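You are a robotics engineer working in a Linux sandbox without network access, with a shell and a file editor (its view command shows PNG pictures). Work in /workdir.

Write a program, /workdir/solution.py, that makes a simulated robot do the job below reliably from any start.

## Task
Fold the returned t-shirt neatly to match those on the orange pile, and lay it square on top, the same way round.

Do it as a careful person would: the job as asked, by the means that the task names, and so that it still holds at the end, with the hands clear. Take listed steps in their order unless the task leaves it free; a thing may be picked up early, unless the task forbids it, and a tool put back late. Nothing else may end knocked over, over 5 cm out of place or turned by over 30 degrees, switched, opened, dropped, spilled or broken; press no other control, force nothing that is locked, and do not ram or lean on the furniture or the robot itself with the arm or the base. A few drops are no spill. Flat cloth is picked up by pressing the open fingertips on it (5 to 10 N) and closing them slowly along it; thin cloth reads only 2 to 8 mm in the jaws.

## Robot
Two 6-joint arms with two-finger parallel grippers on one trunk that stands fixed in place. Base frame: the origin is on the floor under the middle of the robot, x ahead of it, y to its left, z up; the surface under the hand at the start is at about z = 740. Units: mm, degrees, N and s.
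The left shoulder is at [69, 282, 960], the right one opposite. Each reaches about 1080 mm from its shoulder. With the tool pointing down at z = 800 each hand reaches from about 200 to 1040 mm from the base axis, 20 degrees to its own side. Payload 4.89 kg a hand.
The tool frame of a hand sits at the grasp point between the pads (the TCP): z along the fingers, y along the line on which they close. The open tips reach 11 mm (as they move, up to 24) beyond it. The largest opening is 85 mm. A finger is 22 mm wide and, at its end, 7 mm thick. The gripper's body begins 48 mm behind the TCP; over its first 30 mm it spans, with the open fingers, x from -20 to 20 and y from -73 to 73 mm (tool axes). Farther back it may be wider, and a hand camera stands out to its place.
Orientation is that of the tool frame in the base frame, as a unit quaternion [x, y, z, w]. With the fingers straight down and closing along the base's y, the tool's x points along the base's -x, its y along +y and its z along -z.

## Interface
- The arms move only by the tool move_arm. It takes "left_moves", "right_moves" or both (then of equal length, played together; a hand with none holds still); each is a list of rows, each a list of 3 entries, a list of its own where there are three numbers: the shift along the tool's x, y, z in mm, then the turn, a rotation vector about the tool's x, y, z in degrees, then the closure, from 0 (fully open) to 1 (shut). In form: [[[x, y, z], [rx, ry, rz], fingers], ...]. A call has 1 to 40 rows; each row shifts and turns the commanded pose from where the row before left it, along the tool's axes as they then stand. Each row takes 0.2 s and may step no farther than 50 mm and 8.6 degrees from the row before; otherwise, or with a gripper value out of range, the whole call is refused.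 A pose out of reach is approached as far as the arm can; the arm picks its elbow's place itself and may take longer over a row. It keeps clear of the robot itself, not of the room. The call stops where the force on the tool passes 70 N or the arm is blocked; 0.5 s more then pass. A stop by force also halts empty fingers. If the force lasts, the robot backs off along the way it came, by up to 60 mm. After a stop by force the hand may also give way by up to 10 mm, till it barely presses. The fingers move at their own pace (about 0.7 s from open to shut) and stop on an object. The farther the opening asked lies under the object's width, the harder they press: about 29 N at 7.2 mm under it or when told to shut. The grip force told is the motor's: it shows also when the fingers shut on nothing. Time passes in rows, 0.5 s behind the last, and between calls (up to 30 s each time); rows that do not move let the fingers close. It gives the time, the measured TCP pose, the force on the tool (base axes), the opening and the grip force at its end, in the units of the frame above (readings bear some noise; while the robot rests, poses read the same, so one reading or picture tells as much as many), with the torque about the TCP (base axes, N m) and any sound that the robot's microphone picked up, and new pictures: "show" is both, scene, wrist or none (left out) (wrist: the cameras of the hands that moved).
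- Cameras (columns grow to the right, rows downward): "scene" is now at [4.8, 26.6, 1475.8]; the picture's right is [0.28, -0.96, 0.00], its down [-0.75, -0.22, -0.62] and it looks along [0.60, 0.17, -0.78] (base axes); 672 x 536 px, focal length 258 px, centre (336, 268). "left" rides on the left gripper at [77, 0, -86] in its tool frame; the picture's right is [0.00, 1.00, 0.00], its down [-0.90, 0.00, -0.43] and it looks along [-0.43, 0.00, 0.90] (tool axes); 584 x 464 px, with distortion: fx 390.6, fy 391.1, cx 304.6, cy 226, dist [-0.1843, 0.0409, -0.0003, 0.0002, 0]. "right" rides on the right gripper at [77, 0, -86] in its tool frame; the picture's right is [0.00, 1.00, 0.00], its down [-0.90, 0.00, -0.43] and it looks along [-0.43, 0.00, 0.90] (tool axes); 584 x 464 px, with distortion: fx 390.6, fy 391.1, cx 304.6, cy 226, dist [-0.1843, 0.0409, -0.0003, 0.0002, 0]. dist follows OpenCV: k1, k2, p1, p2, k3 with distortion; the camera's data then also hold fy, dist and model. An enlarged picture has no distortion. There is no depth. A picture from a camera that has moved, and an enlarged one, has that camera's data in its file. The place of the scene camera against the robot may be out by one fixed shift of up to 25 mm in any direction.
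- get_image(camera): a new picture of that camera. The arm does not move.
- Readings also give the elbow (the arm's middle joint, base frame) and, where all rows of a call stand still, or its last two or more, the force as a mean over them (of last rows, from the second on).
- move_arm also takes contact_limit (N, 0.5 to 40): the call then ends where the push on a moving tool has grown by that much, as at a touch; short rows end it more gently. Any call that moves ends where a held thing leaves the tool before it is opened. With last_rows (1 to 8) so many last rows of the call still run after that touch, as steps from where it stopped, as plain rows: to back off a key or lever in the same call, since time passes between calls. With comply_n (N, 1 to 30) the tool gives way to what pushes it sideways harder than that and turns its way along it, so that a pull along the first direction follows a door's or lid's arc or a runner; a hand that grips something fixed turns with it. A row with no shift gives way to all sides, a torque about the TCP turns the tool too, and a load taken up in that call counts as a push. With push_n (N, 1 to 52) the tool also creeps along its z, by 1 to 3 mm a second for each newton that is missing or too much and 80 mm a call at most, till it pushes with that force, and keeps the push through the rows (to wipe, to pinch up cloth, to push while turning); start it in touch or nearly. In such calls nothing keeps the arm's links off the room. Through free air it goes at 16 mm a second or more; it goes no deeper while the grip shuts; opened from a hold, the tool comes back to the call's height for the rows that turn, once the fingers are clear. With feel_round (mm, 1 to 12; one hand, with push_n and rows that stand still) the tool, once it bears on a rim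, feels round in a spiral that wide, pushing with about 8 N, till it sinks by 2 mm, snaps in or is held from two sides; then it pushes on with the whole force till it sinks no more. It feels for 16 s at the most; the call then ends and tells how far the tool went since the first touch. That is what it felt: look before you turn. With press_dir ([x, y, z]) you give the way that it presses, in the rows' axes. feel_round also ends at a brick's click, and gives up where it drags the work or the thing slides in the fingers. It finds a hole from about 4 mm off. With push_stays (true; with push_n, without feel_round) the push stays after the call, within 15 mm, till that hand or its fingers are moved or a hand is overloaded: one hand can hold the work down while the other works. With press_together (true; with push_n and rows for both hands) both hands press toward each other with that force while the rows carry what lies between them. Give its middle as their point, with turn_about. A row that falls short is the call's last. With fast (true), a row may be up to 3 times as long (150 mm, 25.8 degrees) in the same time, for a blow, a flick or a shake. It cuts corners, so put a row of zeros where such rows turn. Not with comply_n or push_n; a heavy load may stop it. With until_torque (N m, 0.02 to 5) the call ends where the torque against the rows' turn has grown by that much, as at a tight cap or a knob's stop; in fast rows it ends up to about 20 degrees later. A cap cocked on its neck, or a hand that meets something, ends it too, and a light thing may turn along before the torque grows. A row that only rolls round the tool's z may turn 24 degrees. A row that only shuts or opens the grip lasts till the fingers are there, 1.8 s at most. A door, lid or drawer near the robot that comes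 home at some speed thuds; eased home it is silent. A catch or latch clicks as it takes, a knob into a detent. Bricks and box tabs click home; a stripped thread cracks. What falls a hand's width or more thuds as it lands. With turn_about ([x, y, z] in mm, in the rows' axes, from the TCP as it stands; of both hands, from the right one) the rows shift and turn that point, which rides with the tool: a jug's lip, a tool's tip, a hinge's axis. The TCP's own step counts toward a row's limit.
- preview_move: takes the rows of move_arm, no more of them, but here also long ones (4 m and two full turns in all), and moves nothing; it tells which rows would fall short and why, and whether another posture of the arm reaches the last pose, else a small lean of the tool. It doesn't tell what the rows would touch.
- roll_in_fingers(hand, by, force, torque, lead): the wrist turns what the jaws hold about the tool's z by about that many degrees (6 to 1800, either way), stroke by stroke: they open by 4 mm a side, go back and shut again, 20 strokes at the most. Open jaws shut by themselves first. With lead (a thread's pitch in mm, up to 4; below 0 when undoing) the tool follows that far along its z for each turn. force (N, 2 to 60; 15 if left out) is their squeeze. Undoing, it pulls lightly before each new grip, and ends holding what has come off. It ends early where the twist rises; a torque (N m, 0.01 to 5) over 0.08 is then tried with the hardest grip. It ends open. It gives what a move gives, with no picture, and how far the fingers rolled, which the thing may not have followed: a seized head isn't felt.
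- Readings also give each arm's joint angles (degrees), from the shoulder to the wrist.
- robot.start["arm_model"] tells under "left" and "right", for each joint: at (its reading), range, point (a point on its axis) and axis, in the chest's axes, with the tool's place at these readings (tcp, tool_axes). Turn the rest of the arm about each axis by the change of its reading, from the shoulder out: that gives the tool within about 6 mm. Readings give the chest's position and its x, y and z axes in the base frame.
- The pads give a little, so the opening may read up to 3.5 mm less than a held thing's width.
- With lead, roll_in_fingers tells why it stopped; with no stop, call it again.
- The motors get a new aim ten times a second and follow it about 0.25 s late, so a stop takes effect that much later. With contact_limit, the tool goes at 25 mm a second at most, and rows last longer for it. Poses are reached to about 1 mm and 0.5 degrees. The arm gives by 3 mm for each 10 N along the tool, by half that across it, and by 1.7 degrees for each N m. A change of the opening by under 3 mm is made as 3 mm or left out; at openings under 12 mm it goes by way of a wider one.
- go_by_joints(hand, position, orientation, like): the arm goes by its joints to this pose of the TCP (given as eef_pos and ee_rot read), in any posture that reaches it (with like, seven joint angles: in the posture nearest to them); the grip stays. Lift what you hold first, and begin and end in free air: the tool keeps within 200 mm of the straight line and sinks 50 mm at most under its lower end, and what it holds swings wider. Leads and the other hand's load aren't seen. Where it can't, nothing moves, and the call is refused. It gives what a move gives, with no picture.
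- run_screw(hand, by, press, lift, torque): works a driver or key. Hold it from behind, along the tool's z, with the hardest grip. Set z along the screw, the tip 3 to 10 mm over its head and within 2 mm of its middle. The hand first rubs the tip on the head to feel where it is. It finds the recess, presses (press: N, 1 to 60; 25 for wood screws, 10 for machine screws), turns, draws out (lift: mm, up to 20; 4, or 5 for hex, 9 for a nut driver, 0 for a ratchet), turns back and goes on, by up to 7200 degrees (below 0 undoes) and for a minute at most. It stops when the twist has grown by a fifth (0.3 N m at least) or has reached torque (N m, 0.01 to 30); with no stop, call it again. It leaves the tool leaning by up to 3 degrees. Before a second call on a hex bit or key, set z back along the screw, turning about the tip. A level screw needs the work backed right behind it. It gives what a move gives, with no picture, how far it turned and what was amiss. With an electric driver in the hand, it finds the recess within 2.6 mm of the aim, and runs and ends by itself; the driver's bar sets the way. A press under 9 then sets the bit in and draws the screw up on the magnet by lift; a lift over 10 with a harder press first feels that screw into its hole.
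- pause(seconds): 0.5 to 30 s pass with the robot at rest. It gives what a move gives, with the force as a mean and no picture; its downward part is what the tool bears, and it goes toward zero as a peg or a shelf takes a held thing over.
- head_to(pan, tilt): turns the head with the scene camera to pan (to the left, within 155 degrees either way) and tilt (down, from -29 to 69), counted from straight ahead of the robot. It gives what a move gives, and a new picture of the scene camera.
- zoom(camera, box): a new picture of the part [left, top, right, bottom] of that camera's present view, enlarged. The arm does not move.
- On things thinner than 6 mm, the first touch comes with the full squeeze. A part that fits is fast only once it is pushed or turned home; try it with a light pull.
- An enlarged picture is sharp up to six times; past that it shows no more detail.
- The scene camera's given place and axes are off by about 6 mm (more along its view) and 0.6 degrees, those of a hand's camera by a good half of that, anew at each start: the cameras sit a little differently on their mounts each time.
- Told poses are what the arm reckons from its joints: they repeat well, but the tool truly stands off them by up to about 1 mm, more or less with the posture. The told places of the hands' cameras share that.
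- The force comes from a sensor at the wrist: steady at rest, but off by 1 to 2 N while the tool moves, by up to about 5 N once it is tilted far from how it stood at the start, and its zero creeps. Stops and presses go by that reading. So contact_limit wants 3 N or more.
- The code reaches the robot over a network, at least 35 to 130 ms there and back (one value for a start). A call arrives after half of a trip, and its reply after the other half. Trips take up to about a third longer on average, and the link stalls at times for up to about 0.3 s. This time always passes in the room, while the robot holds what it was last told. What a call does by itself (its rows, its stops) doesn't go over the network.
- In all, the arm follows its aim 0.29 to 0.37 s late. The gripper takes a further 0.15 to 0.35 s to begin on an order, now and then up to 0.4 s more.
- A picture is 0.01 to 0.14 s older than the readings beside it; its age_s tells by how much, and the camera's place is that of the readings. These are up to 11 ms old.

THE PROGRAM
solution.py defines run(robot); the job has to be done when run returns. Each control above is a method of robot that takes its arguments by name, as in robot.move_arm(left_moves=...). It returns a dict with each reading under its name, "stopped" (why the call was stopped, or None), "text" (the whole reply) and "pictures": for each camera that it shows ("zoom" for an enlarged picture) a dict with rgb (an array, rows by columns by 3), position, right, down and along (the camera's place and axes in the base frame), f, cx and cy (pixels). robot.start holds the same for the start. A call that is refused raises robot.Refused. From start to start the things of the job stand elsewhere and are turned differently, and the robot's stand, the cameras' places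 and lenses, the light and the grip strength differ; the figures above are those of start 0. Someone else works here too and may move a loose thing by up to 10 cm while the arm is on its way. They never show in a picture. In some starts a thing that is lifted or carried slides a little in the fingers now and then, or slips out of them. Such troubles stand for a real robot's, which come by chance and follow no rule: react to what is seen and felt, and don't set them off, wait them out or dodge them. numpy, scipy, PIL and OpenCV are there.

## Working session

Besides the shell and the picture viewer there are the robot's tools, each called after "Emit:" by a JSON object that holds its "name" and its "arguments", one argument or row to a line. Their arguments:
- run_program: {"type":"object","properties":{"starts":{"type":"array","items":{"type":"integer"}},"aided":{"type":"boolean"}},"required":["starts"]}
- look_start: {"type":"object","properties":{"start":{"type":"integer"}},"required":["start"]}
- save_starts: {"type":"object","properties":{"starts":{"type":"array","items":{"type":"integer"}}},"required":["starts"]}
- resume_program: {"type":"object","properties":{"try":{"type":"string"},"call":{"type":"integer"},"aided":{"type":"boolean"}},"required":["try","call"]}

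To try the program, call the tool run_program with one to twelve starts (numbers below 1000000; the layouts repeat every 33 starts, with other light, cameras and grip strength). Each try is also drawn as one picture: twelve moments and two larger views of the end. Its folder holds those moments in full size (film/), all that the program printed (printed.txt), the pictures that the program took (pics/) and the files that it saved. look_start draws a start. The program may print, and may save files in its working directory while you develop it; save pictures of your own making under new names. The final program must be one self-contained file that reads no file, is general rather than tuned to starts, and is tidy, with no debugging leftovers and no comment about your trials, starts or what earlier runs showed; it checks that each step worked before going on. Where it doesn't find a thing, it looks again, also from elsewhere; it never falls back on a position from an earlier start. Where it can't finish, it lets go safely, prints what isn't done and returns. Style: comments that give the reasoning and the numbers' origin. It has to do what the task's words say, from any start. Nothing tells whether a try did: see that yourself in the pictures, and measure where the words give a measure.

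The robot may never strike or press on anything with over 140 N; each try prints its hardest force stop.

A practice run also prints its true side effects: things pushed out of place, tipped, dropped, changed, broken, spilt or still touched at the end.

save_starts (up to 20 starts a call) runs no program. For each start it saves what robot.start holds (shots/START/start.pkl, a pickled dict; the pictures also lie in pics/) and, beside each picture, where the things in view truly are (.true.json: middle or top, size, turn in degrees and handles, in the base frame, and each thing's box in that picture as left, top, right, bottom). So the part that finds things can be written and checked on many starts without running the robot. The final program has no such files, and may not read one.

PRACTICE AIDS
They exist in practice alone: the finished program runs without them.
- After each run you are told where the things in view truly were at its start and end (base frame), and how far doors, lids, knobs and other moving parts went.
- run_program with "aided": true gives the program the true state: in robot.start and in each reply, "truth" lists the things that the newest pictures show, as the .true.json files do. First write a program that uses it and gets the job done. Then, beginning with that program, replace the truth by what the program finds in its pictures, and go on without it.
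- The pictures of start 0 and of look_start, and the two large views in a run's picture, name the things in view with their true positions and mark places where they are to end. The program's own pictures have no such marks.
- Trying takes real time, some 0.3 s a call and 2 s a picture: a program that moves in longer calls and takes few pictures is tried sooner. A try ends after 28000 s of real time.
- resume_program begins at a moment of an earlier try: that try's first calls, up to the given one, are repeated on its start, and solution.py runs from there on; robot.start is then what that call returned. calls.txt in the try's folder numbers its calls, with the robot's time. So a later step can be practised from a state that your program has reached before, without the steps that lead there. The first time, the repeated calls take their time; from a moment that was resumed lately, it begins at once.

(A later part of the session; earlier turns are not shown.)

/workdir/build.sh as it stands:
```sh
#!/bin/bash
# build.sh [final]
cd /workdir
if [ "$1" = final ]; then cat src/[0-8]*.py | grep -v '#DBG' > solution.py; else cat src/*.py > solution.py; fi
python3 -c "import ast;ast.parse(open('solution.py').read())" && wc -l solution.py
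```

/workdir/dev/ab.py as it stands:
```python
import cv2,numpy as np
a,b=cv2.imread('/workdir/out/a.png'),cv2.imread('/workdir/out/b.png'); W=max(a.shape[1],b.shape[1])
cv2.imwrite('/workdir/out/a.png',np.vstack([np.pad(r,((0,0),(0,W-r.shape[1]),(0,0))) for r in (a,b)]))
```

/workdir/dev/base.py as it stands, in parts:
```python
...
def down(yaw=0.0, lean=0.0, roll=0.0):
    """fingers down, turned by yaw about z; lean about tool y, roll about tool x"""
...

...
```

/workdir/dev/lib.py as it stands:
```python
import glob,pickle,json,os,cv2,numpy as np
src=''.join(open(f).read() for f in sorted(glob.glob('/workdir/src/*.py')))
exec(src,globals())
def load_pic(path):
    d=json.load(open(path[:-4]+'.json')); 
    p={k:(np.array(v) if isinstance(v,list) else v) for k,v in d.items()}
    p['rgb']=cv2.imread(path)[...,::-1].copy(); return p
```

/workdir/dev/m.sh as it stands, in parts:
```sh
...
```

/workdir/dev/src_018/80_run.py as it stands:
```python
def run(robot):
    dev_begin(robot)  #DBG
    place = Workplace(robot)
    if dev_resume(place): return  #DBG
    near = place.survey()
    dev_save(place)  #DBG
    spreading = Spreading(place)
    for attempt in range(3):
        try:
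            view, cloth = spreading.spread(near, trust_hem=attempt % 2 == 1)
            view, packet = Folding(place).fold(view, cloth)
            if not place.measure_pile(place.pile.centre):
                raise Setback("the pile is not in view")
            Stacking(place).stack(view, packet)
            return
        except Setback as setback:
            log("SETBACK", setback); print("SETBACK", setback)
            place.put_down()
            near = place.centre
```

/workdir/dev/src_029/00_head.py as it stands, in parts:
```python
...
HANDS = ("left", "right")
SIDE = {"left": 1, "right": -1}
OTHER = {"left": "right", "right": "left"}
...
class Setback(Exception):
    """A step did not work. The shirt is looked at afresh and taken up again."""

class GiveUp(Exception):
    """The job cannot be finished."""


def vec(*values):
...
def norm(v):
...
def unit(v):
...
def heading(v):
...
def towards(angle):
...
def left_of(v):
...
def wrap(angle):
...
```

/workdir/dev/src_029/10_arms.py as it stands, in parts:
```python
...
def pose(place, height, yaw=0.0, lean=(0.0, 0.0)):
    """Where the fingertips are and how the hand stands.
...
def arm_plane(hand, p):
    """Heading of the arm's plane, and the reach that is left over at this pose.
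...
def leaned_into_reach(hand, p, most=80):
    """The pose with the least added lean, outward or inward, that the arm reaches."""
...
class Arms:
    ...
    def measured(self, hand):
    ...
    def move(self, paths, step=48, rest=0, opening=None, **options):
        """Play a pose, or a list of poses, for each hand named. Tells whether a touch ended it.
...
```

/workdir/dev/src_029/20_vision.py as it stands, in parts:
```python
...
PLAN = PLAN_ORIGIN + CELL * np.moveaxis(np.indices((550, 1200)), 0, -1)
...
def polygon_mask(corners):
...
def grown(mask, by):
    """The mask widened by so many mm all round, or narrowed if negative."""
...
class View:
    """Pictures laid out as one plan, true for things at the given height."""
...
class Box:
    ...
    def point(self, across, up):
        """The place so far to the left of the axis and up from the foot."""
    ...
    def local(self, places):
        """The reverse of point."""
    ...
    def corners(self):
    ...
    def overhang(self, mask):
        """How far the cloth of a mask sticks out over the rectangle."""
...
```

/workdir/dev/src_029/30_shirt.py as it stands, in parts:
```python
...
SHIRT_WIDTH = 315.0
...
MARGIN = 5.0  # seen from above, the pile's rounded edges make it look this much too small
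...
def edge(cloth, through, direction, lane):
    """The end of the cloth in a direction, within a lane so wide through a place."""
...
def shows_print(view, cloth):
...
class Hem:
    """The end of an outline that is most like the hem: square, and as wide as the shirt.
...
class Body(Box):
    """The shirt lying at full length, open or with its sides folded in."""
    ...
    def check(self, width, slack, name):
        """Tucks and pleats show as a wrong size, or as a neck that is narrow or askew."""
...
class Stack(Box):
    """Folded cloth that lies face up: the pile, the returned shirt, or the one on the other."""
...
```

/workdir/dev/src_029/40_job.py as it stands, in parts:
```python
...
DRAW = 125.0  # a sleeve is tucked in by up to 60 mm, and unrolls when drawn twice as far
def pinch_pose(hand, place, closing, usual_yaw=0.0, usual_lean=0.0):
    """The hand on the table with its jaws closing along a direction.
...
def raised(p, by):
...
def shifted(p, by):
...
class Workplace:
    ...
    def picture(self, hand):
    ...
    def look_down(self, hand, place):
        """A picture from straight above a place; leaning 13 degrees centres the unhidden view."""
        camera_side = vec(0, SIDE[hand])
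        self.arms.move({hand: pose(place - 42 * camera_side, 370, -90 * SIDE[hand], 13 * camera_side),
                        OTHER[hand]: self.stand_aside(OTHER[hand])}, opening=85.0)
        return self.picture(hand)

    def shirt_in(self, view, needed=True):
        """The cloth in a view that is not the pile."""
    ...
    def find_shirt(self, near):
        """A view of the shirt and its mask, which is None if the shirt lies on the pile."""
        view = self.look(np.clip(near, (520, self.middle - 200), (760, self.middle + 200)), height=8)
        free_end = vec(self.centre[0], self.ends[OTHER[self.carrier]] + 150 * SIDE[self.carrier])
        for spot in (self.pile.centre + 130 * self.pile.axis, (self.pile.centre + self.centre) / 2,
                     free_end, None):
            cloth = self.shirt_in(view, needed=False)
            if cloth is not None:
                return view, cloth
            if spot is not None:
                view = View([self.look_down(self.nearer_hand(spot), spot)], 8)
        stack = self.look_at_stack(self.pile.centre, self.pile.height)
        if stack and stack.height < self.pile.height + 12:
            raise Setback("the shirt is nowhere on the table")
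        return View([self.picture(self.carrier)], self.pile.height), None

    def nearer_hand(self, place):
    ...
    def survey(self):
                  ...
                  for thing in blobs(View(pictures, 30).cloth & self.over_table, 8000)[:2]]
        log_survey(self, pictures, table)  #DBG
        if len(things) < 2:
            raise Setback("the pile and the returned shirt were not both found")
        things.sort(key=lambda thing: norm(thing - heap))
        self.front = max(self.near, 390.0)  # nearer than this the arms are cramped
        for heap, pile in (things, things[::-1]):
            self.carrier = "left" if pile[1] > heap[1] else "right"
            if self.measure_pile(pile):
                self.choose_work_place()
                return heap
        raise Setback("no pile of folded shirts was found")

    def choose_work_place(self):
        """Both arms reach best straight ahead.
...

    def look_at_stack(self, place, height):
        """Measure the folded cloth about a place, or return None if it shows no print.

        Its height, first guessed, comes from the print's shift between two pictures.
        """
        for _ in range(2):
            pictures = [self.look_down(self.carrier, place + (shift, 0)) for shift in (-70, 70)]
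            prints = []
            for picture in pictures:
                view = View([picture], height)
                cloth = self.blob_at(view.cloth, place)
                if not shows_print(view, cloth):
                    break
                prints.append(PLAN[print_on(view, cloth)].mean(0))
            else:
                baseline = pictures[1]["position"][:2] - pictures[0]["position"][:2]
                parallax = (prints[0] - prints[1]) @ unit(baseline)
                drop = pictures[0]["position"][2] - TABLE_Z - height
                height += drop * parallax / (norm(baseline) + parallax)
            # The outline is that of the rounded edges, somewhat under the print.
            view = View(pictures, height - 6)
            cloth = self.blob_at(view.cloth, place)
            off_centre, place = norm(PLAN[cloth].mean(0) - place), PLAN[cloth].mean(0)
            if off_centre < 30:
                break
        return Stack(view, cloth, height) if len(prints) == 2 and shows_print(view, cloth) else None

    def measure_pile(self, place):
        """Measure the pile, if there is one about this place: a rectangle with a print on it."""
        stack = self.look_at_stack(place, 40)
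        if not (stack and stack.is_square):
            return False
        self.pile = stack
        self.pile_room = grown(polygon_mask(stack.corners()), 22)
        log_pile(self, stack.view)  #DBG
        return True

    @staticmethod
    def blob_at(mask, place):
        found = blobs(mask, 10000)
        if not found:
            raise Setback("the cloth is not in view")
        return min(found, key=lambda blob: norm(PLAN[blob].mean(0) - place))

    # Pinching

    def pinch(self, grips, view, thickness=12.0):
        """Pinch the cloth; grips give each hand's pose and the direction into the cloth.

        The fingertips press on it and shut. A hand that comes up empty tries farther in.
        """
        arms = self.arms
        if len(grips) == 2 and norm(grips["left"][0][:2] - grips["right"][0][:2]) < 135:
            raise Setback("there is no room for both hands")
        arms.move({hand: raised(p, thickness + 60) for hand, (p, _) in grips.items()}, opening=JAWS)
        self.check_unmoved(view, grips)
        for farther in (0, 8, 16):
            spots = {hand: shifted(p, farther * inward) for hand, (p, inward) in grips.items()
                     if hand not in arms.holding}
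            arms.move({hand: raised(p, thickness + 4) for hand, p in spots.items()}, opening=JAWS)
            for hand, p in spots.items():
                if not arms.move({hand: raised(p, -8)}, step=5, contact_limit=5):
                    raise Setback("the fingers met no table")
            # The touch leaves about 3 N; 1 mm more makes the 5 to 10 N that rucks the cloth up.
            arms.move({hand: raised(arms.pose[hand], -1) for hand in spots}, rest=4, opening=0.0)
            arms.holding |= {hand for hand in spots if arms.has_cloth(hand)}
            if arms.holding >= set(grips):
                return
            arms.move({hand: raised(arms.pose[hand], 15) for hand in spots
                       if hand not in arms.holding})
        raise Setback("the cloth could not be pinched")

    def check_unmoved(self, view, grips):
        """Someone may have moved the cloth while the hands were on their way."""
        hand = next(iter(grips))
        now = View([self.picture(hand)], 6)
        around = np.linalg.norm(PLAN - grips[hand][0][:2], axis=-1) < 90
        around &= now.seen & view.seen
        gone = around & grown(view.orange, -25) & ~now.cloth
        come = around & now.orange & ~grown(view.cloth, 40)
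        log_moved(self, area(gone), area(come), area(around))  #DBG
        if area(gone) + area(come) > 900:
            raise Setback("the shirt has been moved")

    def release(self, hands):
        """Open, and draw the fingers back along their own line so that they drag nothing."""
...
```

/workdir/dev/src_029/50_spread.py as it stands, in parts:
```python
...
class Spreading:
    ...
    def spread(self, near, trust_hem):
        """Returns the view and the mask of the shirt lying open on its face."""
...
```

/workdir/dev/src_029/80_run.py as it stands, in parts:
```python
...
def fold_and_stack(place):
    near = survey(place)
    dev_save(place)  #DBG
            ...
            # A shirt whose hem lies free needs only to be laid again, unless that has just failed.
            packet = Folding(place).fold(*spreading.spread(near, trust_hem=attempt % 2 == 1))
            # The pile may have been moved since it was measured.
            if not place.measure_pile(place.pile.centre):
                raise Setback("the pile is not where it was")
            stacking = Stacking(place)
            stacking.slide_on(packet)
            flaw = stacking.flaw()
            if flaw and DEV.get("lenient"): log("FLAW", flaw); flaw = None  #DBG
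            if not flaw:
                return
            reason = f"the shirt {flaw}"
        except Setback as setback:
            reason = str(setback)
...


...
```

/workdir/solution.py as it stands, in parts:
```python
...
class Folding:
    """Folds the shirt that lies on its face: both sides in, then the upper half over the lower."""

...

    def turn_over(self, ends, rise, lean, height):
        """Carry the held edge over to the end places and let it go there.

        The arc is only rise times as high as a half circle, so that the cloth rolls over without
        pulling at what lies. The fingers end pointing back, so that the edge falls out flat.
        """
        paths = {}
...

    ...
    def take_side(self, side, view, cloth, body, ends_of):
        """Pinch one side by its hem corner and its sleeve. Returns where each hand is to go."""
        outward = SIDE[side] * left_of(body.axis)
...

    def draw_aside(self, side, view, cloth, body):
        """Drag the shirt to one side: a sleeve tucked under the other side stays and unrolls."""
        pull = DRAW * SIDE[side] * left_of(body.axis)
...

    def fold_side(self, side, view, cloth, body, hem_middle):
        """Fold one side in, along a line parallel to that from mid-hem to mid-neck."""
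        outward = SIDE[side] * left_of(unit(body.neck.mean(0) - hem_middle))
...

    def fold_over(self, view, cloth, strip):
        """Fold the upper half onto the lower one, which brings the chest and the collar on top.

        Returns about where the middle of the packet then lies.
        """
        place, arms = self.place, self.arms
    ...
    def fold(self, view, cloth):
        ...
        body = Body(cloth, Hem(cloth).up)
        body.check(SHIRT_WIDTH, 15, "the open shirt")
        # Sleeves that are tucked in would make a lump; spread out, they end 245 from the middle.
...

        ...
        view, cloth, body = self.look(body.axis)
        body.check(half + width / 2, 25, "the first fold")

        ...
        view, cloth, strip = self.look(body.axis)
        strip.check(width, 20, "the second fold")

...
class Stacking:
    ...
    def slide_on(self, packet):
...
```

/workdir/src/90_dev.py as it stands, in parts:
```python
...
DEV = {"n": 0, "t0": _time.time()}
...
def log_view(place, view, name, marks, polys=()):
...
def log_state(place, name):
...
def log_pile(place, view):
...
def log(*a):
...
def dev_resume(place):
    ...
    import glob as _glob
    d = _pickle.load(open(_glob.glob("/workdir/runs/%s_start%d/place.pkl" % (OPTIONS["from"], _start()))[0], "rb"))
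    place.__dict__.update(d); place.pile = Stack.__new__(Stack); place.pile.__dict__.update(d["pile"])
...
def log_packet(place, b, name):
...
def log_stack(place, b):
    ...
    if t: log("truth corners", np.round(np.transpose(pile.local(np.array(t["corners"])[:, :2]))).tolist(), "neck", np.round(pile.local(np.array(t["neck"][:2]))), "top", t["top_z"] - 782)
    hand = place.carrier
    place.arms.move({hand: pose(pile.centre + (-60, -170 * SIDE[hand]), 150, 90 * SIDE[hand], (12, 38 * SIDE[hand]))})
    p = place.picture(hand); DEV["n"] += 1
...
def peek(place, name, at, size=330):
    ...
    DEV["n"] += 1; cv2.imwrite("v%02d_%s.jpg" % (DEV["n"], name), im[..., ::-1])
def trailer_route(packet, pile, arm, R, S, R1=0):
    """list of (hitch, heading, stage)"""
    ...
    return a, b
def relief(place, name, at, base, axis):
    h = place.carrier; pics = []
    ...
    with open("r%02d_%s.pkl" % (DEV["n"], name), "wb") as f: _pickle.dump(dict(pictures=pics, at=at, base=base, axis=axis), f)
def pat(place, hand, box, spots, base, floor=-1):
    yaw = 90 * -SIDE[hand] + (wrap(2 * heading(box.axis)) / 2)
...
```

```bash
cd /workdir; python3 - <<'E'
import re
def sub(f,a,b,n=1):
    s=open(f).read(); assert s.count(a)>=1,(f,a); open(f,'w').write(s.replace(a,b) if n==0 else s.replace(a,b,n))
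sub('src/00_head.py','''class GiveUp(''','''class Missed(Setback):
    """A pinch came up empty, or the cloth was no longer where it had been seen."""


class GiveUp(''')
f='src/40_job.py'
s=open(f).read()
a=s.index('    def look_at_stack'); b=s.index('    @staticmethod\n    def blob_at')
s=s[:a]+'''    def look_at_stack(self, place, height):
        """Measure the folded cloth of this height about a place; None if it shows no print."""
        for _ in range(3):
            # From two sides, so that each end is seen from nearly straight above. The outline is
            # that of the rounded edges, some 6 mm under the top.
            view = View([self.look_down(self.carrier, place + (shift, 0)) for shift in (-70, 70)],
                        height - 6)
            cloth = self.blob_at(view.cloth, place)
            off_centre, place = norm(PLAN[cloth].mean(0) - place), PLAN[cloth].mean(0)
            if off_centre < 30:
                break
        return Stack(view, cloth, height) if shows_print(view, cloth) else None

    def measure_pile(self, place, height):
        """Measure the pile, if there is one about this place: a rectangle with a print on it."""
        stack = self.look_at_stack(place, height)
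        if not (stack and stack.is_square):
            return False
        self.pile = stack
        self.pile_room = grown(polygon_mask(stack.corners()), 22)
        log_pile(self, stack.view)  #DBG
        return True

    def feel_pile(self):
        """The height of the pile, from a light touch on its middle with the fingers shut."""
        hand, arms = self.carrier, self.arms
        p = leaned_into_reach(hand, pose(self.pile.centre, 0, -90 * SIDE[hand]))
        arms.move({hand: raised(p, 130)}, opening=0.0)
        if not arms.move({hand: raised(p, 5)}, step=5, contact_limit=3):
            raise Setback("the pile is not where it was seen")
        height = arms.pose[hand][2]
        arms.move({hand: raised(p, 130)})
        log("felt", height)  #DBG
        return height

'''+s[b:]
s=s.replace('''            if self.measure_pile(pile):
                self.choose_work_place()''','''            # Seen from above, a guess at its height finds the pile well enough to touch it.
            if self.measure_pile(pile, 40) and self.measure_pile(self.pile.centre, self.feel_pile()):
                self.choose_work_place()''')
s=s.replace('''        stack = self.look_at_stack(self.pile.centre, self.pile.height)
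        if stack and stack.height < self.pile.height + 12:
            raise Setback("the shirt is nowhere on the table")
        return View([self.picture(self.carrier)], self.pile.height), None
''','''        if self.feel_pile() < self.pile.height + 3:
            raise Setback("the shirt is nowhere on the table")
        return View([self.look_down(self.carrier, self.pile.centre)], self.pile.height), None
''')
s=s.replace('''def pinch(self, grips, view, thickness=12.0):''','''def pinch(self, grips, view, thickness=12.0, tries=3):''')
s=s.replace("for farther in (0, 8, 16):","for farther in range(0, 8 * tries, 8):")
s=s.replace("rest=4, opening=0.0)","rest=6, opening=0.0)")
s=s.replace('raise Setback("the cloth could not be pinched")','raise Missed("the cloth could not be pinched")').replace('raise Setback("the shirt has been moved")','raise Missed("the shirt has been moved")')
s=s.replace('''        camera_side = vec(0, SIDE[hand])
        self.arms.move({hand: pose(place - 42 * camera_side, 370, -90 * SIDE[hand], 13 * camera_side),
''','''        outward = vec(0, SIDE[hand])
        self.arms.move({hand: pose(place - 42 * outward, 370, -90 * SIDE[hand], 13 * outward),
''')
open(f,'w').write(s)
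E
cat > src/70_stack.py <<'E'

# ---------------------------------------------------------------- onto the pile

class Stacking:
    """Brings the packet onto the pile with the one hand that reaches it.

    Hanging free from one pinch, the packet would buckle and its sides would swing open. So it is
    slid over the table till it lies in line behind the pile's collar end, and drawn over that end
    by the middle of its fold: every layer then trails, and nothing can catch on the pile.
    """
    GAP = 40.0  # between the pile and the packet behind it, for a finger
    THICKNESS = 27.0  # of the packet, at the print

    def __init__(self, place):
        self.place = place
        self.arms = place.arms
        self.hand = place.carrier

    def look_at_packet(self, near):
        packet = self.place.look_at_stack(near, self.THICKNESS)
        log_packet(self.place, packet, "packet")  #DBG
        flaw = packet.flaw(self.place.pile) if packet else "does not show its chest"
        if flaw and DEV.get("lenient") and packet: log("FLAW", flaw); flaw = None  #DBG
        if flaw:
            raise Setback(f"the folded shirt {flaw}")
        return packet

    def slide(self, packet, way, turn):
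        """Press lightly on the packet, and take its middle along a list of places.

        Cloth slides more easily on the table than on cloth, so it moves as one piece. It makes
        the turn on the first leg.
        """
        hand, arms = self.hand, self.arms
        if abs(turn) > 30:
            # Starting half the turn back keeps the wrist's roll in the middle of its range.
            end = pose(way[-1], 0, turn / 2)
        else:
            # With the jaws square to the arm, the hand can lean out and keep both tips down.
            plane = arm_plane(hand, pose(way[-1], 0))[0]
            end = pinch_pose(hand, way[-1], left_of(towards(plane)), plane)
        start = pose(packet.centre, 0, end[3] - turn,
                     norm(end[4:]) * towards(heading(end[4:]) - turn))
        arms.move({hand: [raised(start, 150), raised(start, 40)]}, opening=85.0)
        if not arms.move({hand: raised(start, -20)}, step=5, contact_limit=3):
            raise Setback("the fingers met no table")
        path = [pose(spot, arms.pose[hand][2], end[3], end[4:]) for spot in way]
        arms.move({hand: path}, step=25)
        arms.move({hand: raised(path[-1], 120)})

    def line_up(self, packet):
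        """Slide the packet behind the pile, and look at both again till they are in line."""
        place = self.place
        for _ in range(6):
            # The pile slides easily, and may have been moved since it was measured.
            if not place.measure_pile(place.pile.centre, place.pile.height):
                raise Setback("the pile is not where it was")
            pile = place.pile
            behind = pile.point(0, pile.length + self.GAP + packet.length / 2)
            aside = pile.local(packet.centre)[0]
            turn = wrap(heading(pile.axis) - heading(packet.axis))
            log("off", np.round(np.subtract(pile.local(packet.centre), pile.local(behind))), "turn %.1f" % turn)  #DBG
            if norm(packet.centre - behind) < 14 and abs(turn) < 6:
                return packet
            # From beside its place, the packet passes clear of the pile's corner.
            beside = behind + np.clip(aside, -pile.width - 70, pile.width + 70) * left_of(pile.axis)
            way = [(packet.centre + beside) / 2] if abs(turn) > 30 else [beside, behind]
            self.slide(packet, way, turn)
            packet = self.look_at_packet(way[-1])
        raise Setback("the folded shirt does not slide into place")

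    def draw_on(self, packet):
        place, hand, pile = self.place, self.hand, self.place.pile
        grip = pinch_pose(hand, packet.point(0, 6), packet.axis, -90 * SIDE[hand])
        place.pinch({hand: (grip, packet.axis)}, packet.view, thickness=pile.height)
        yaw = grip[3] + wrap(heading(pile.axis) - heading(packet.axis))
        # At 80 mm the corners of the fold, which droop by 50, pass well over the pile. The hand
        # comes down on an arc about the collar end, which keeps the packet taut. Its fingers end
        # pointing back, so that the fold unrolls forward when it is let go.
        stations = ((pile.length + self.GAP, 80, 0), (170, 80, 0), (80, 80, 15), (40, 48, 28),
                    (LAY_AT, 18, 35))
        self.arms.move({hand: [pose(pile.point(0, up), pile.height + height, yaw, lean * pile.axis)
                               for up, height, lean in stations]}, step=25)
        place.release([hand])

    def pat(self, stack):
        """Press the folds flat with the open fingertips; the cloth keeps most of the crease."""
        hand, pile = self.hand, self.place.pile
        rim = pile.width / 2 - 10
        # The tips are 85 mm apart and 22 wide: five pats do a line from the fold to the shoulder.
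        spots = [(across, up) for across in (-50, 50, -rim, rim) for up in range(58, 155, 24)]
        spots += [(across, 58) for across in (25, 0, -25)]
        path = []
        for spot in spots:
            p = pinch_pose(hand, pile.point(*spot), pile.axis, -90 * SIDE[hand])
            # Open tips end 11 mm short of shut ones: just the thickness of the pressed packet.
            path += [raised(p, pile.height + height) for height in (40, 0, 0, 40)]
        self.arms.move({hand: raised(path[0], 60)}, opening=85.0)
        self.arms.move({hand: path + [raised(path[-1], 60)]}, step=25)

    def look_at_pile(self):
        """The shirt on the pile. Raises a setback unless it lies there as it should."""
        pile = self.place.pile
        stack = self.place.look_at_stack(pile.centre, pile.height + self.THICKNESS)
        log_stack(self.place, stack)  #DBG
        if not stack:
            flaw = "does not lie face up on the pile"
        # The two are of one colour, so their joint outline tells whether the edges agree.
        elif pile.overhang(stack.cloth) > 20 + MARGIN / 2 or stack.axis @ pile.axis < 0.9:
            flaw = "is not square on the pile"
        else:
            flaw = stack.flaw(pile)
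        if flaw and DEV.get("lenient"): log("FLAW", flaw); flaw = None  #DBG
        if flaw:
            raise Setback(f"the shirt {flaw}")
        return stack

    def stack(self, near):
        packet = self.look_at_packet(near)
        relief(self.place, "folded", packet.centre, 0, packet.axis)  #DBG
        self.draw_on(self.line_up(packet))
        self.pat(self.look_at_pile())
        self.look_at_pile()
        relief(self.place, "final", self.place.pile.centre, self.place.pile.height, self.place.pile.axis); side_view(self.place)  #DBG
E
python3 - <<'E'
def sub(f,a,b):
    s=open(f).read(); assert s.count(a)==1,(f,a,s.count(a)); open(f,'w').write(s.replace(a,b))
import os; os.chdir('/workdir')
sub('src/70_stack.py','(LAY_AT, 18, 35)','(15, 18, 35)')
sub('src/80_run.py','''            packet = Folding(place).fold(*spreading.spread(near, trust_hem=attempt % 2 == 1))
            # The pile may have been moved since it was measured.
            if not place.measure_pile(place.pile.centre):
                raise Setback("the pile is not where it was")
            stacking = Stacking(place)
            stacking.slide_on(packet)
            flaw = stacking.flaw()
            if flaw and DEV.get("lenient"): log("FLAW", flaw); flaw = None  #DBG
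            if not flaw:
                return
            reason = f"the shirt {flaw}"
''','''            view, cloth = spreading.spread(near, trust_hem=attempt % 2 == 1)
            Stacking(place).stack(Folding(place, view, cloth).fold())
            return
''')
sub('src/90_dev.py','''    hand = place.carrier
    place.arms.move({hand: pose(pile.centre + (-60''','''def side_view(place):
    hand, pile = place.carrier, place.pile
    place.arms.move({hand: pose(pile.centre + (-60''')
s=open('src/90_dev.py').read(); s=s[:s.index('def trailer_route')]+s[s.index('def relief('):s.index('def pat(')]; open('src/90_dev.py','w').write(s)
E
cat > src/60_fold.py <<'E'

# ---------------------------------------------------------------- folding

class Folding:
    """Folds the shirt that lies on its face: both sides in, then the upper half over the lower."""
    RISE = 0.75

    def __init__(self, place, view, cloth):
        self.place = place
        self.arms = place.arms
        self.view, self.cloth, self.body = view, cloth, Body(cloth, Hem(cloth).up)
        self.half = self.body.width / 2
        self.length, self.width = place.pile.length + MARGIN, place.pile.width + MARGIN

    def look(self):
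        self.view = self.place.look(self.place.centre, height=10)
        log_view(self.place, self.view, "body", [])  #DBG
        log_state(self.place, "body")  #DBG
        self.cloth = self.place.shirt_in(self.view)
        self.body = Body(self.cloth, self.body.axis)

    def perform(self, step, *arguments):
        """A pinch that misses may drag the cloth, so the step is then planned anew, deeper in."""
        for deeper in (0, 5, 10):
            try:
                return step(*arguments, deeper)
            except Missed as miss:
                print(f"Trying again: {miss}.")
                log("MISSED", miss)  #DBG
                self.place.release(HANDS)
                self.look()
        raise Setback("the shirt could not be pinched for a fold")

    def turn_over(self, ends, rise, lean, height):
        """Carry the held edge over to the end places and let it go there.

        The arc is only rise times as high as a half circle, so that the cloth rolls over without
        pulling at what lies. The fingers end pointing back, so that the edge falls out flat.
        """
        paths = {}
        for hand, end in ends.items():
            start = self.arms.pose[hand]
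            chord = end - start[:2]
            paths[hand] = [start + pose(chord * (1 - np.cos(np.pi * t)) / 2,
                                        (height - start[2]) * t
                                        + rise * norm(chord) / 2 * np.sin(np.pi * t),
                                        0, -unit(chord) * lean * t)
                           for t in np.linspace(0, 1, 11)[1:]]
        if DEV.get("film"): paths = film(self.place, paths)  #DBG
        self.arms.move(paths, step=36)
        self.place.release(HANDS)

    def take_side(self, side, deeper, ends_of):
        """Pinch one side by its hem corner and its sleeve. Returns where each hand is to go."""
        cloth, body = self.cloth, self.body
        outward = SIDE[side] * left_of(body.axis)
        hem = edge(cloth, body.point(SIDE[side] * (body.width / 2 - 35), 0), -body.axis, 20)
        corner = edge(cloth, hem + 18 * body.axis, outward, 16)
        sleeve = edge(cloth, corner + 305 * body.axis + 45 * outward, outward, 110)
        spots = np.array([corner - 6 * outward, sleeve - 8 * outward]) - deeper * outward
        ends = ends_of(spots)
        # The sleeve is the farther of the two; it goes to the arm that has more reach to spare.
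        far = max(HANDS, key=lambda hand: 40 * (hand == side) + min(
            arm_plane(hand, pose(spots[1], 0))[1],
            arm_plane(hand, pose(ends[1], 0, 0, 15 * outward))[1]))
        hands = OTHER[far], far
        log("side", side, "far", far, np.round(spots).tolist(), np.round(ends).tolist())  #DBG
        self.place.pinch({hand: (pinch_pose(hand, spot, outward), -outward)
                          for hand, spot in zip(hands, spots)}, self.view, tries=1)
        return dict(zip(hands, ends))

    def draw_aside(self, side, deeper):
        """Drag the shirt to one side: a sleeve tucked under the other side stays and unrolls."""
        pull = DRAW * SIDE[side] * left_of(self.body.axis)
        ends = self.take_side(side, deeper, lambda spots: spots + pull)
        # Far out to a side, a wrist that leans farther still would meet the other arm.
        cramped = max(abs(end[1]) for end in ends.values()) > 420
        self.turn_over(ends, rise=0.1, lean=20 if cramped else 35, height=12)

    def fold_side(self, side, deeper):
        """Fold one side in, along a line parallel to that from mid-hem to mid-neck."""
        # The middle of the hem is found from this side's edge, as the other may be folded in.
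        hem_middle = self.body.point(SIDE[side] * (self.body.width / 2 - self.half), 0)
        outward = SIDE[side] * left_of(unit(self.body.neck.mean(0) - hem_middle))
        # The fold comes to lie inside the mirror line, by half of what its roll takes up.
        line = self.width / 2 + 15
        ends = self.take_side(side, deeper, lambda spots: spots - 2 * np.outer(
            (spots - hem_middle) @ outward - line, outward))
        self.turn_over(ends, rise=0.6, lean=35, height=16)

    def fold_over(self, deeper):
        """Fold the upper half onto the lower one, which brings the chest and the collar on top.

        Returns about where the middle of the packet then lies.
        """
        arms, strip = self.arms, self.body
        neck_across, neck_up = strip.local(strip.neck)
        skew = (neck_up[0] - neck_up[1]) / (neck_across[0] - neck_across[1])
        # The roll takes up 18 mm of the upper half's length.
        fold = neck_up.mean() - self.length - 18
        # Leaning back at the end, the hands need room before the trunk.
        pull = np.clip(490 - strip.foot[0], 20, 70)
        grips, pulls, ends = {}, {}, {}
        for hand in HANDS:
            across = max(strip.width / 2 - 16, 69) * SIDE[hand]
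            shoulder = edge(self.cloth, strip.point(across, strip.length), strip.axis, 18)
            up = strip.local(shoulder)[1] - 11 - deeper
            # So close together, the hands lean apart to leave room for their wrists.
            grips[hand] = pinch_pose(hand, strip.point(across, up), strip.axis,
                                     -90 * SIDE[hand], -12 * SIDE[hand]), -strip.axis
            # Drawing the shoulder that lags a little farther squares a strip that lies askew.
            lag = -skew * across
            pulls[hand] = (pull + lag) * strip.axis
            # The roll and the cloth gathered in the jaws take up 44 mm of the mirrored length.
            ends[hand] = strip.point(across + 3 * SIDE[hand], pull + 2 * fold - (up + lag) + 44)
        self.place.pinch(grips, self.view, thickness=25, tries=1)
        arms.move({hand: raised(shifted(arms.pose[hand], pulls[hand]), 12) for hand in HANDS},
                  step=25)
        self.turn_over(ends, rise=self.RISE, lean=40, height=26)
        return strip.point(0, pull + fold - self.length / 2)

    def fold(self):
        """Returns where the packet lies, face up and with its fold away from the robot."""
        self.body.check(SHIRT_WIDTH, 15, "the open shirt")
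        # Sleeves that are tucked in would make a lump; spread out, they end 245 from the middle.
        across = self.body.local(PLAN[self.cloth])[0]
        log("tips", across.max().round(), across.min().round())  #DBG
        if min(across.max(), -across.min()) < 215:
            for side in (self.place.roomy_side, OTHER[self.place.roomy_side]):
                self.perform(self.draw_aside, side)
                self.look()
                self.body.check(SHIRT_WIDTH, 18, "the open shirt")
                across = self.body.local(PLAN[self.cloth])[0]; log("tips", across.max().round(), across.min().round())  #DBG
            self.half = self.body.width / 2

        self.perform(self.fold_side, "left")
        self.look()
        self.body.check(self.half + self.width / 2, 25, "the first fold")
        self.perform(self.fold_side, "right")
        self.look()
        self.body.check(self.width, 20, "the second fold")
        return self.perform(self.fold_over)
E
cat >> src/90_dev.py <<'E'
def film(place, paths):
    for i in (2, 4, 6, 8):
        place.arms.move({h: p[i - 2:i] for h, p in paths.items()}, step=36)
        peek(place, "f%d" % i, place.centre + (20, 0), 400)
    return {h: p[8:] for h, p in paths.items()}
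def strip_state(place):
    view = place.look(place.centre, height=10); cloth = place.shirt_in(view)
    f = Folding.__new__(Folding); f.place, f.arms, f.view, f.cloth, f.body = place, place.arms, view, cloth, Body(cloth, vec(1, 0))
    f.length, f.width = place.pile.length + MARGIN, place.pile.width + MARGIN
    return f
E
cat > src/95_opt.py <<'E'
OPTIONS = {"from": "029", "lenient": True, "Folding.RISE": 0.3, "film": True}
def resumed(place):
    f = strip_state(place)
    relief(place, "strip", f.body.point(0, 310), 0, f.body.axis)
    near = f.perform(f.fold_over)
    packet = Stacking(place).look_at_packet(near)
    relief(place, "folded", packet.centre, 0, packet.axis)
    peek(place, "end", packet.centre)
E
./build.sh; sed -n 132,140p runs/029_start10/calls.txt
```

```text
1479 solution.py
132 245.6 s move_arm
133 248.9 s move_arm
134 250.6 s move_arm
135 252.7 s move_arm
136 257.1 s move_arm
137 257.3 s get_image
138 257.4 s get_image
139 258.0 s get_image
140 261.4 s move_arm
```

Emit:
{"name": "resume_program", "arguments": {
  "try": "029_start10",
  "call": 139,
  "aided": true
}}

```text
start 10: the program ran to its end; ended at 308 s after 44 calls; force stops 0; side effects: none; picture: runs/038_start10/film.png
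truly, at the start (base frame, mm): returned t-shirt middle [684.0, -24.0, 762.0], its own corners (two of the hem, then the upper outer ends) [[640.0, -10.0, 741.0], [679.0, -39.0, 762.0], [593.0, 31.0, 743.0], [662.0, -102.0, 741.0]], the middle of its top edge [773.0, 66.0, 744.0], 24% lying open
truly, at the end (base frame, mm): returned t-shirt middle [583.0, -26.0, 753.0], its own corners (two of the hem, then the upper outer ends) [[501.0, -102.0, 750.0], [491.0, -12.0, 757.0], [562.0, -56.0, 757.0], [570.0, -18.0, 745.0]], the middle of its top edge [478.0, -27.0, 751.0], 28% lying open
```

```bash
cd /workdir; cut -c1-500 runs/038_start10/log.txt; dev/m.sh 038 'v\d+_(f\d|s\d|end|side)' 5 0.55; python3 dev/relief.py 038 3; python3 dev/ab.py
```

```text
option from 029
option lenient True
option Folding.RISE 0.3
option film True
packet L 212 W 199 h 27 fill 0.95 overhang 7 dir -166.5 centre [575. -28.] print 5112.0 [-1. 49.] flaw None
view v06_packet t=302
packet t=302 [[501, -102, 750], [491, -12, 757], [562, -56, 757], [570, -18, 745]] [478, -27, 751] 0.28 781.0
5 (295, 1850, 3)
038/10_strip sd 5.5 slope 18 >30:0.16 pct [14. 24. 37.] ncc 0.90 -3.0
038/10_folded sd 5.3 slope 17 >30:0.11 pct [16. 27. 39.] ncc 0.91 0.0
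```

View /workdir/out/a.png

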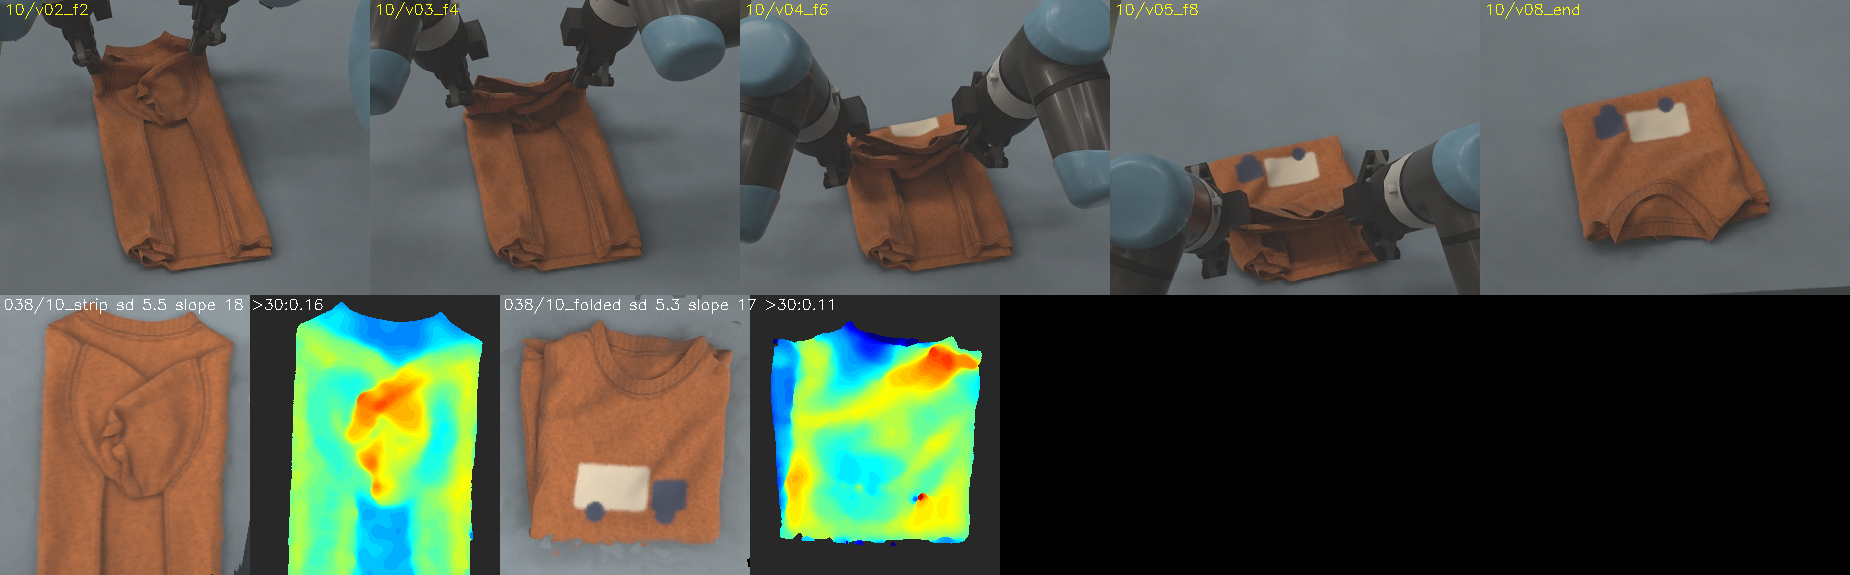

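```bash
cd /workdir; python3 - <<'E'
def sub(f,a,b):
    s=open(f).read(); assert s.count(a)==1,(f,a,s.count(a)); open(f,'w').write(s.replace(a,b))
f='src/60_fold.py'
sub(f,"def turn_over(self, ends, rise, lean, height):","def turn_over(self, ends, rise, lean, height, early=0.0):")
sub(f,"+ rise * norm(chord) / 2 * np.sin(np.pi * t),","+ rise * norm(chord) / 2 * np.sin(np.pi * t)\n                                        * (1 + early * np.cos(np.pi * t)),")
sub(f,"lean=40, height=26)","lean=40, height=26, early=self.EARLY)")
sub(f,"    RISE = 0.75\n","    RISE, EARLY = 0.35, 0.9\n")
E
sed -i 's/"Folding.RISE": 0.3, //; /relief(place, "strip"/d' src/95_opt.py; ./build.sh
```

```text
1479 solution.py
```

Emit:
{"name": "resume_program", "arguments": {
  "try": "029_start10",
  "call": 139,
  "aided": true
}}

```text
start 10: the program ran to its end; ended at 304 s after 33 calls; force stops 0; side effects: none; picture: runs/039_start10/film.png
truly, at the start (base frame, mm): returned t-shirt middle [684.0, -24.0, 762.0], its own corners (two of the hem, then the upper outer ends) [[640.0, -10.0, 741.0], [679.0, -39.0, 762.0], [593.0, 31.0, 743.0], [662.0, -102.0, 741.0]], the middle of its top edge [773.0, 66.0, 744.0], 24% lying open
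truly, at the end (base frame, mm): returned t-shirt middle [567.0, -29.0, 753.0], its own corners (two of the hem, then the upper outer ends) [[471.0, -118.0, 750.0], [456.0, -23.0, 758.0], [559.0, -55.0, 759.0], [579.0, -23.0, 746.0]], the middle of its top edge [477.0, -29.0, 759.0], 30% lying open
SETBACK the folded shirt does not show its chest
```

```bash
cd /workdir; cut -c1-500 runs/039_start10/log.txt; dev/m.sh 039 'v\d+_(f\d|s\d|end|side)' 5 0.55; python3 dev/relief.py 039 3; python3 dev/ab.py
```

```text
option from 029
option lenient True
option film True
packet NONE
SETBACK the folded shirt does not show its chest
4 (295, 1850, 3)Traceback (most recent call last):
  File "/workdir/dev/relief.py", line 39, in <module>
    cv2.imwrite('/workdir/out/b.png',np.vstack([np.hstack(ims[i:i+n]) for i in range(0,len(ims),n)]))
                                     ~~~~~~~~~^^^^^^^^^^^^^^^^^^^^^^^^^^^^^^^^^^^^^^^^^^^^^^^^^^^^^^
    return _nx.concatenate(arrs, 0, dtype=dtype, casting=casting)
           ~~~~~~~~~~~~~~~^^^^^^^^^^^^^^^^^^^^^^^^^^^^^^^^^^^^^^^
ValueError: need at least one array to concatenate
```

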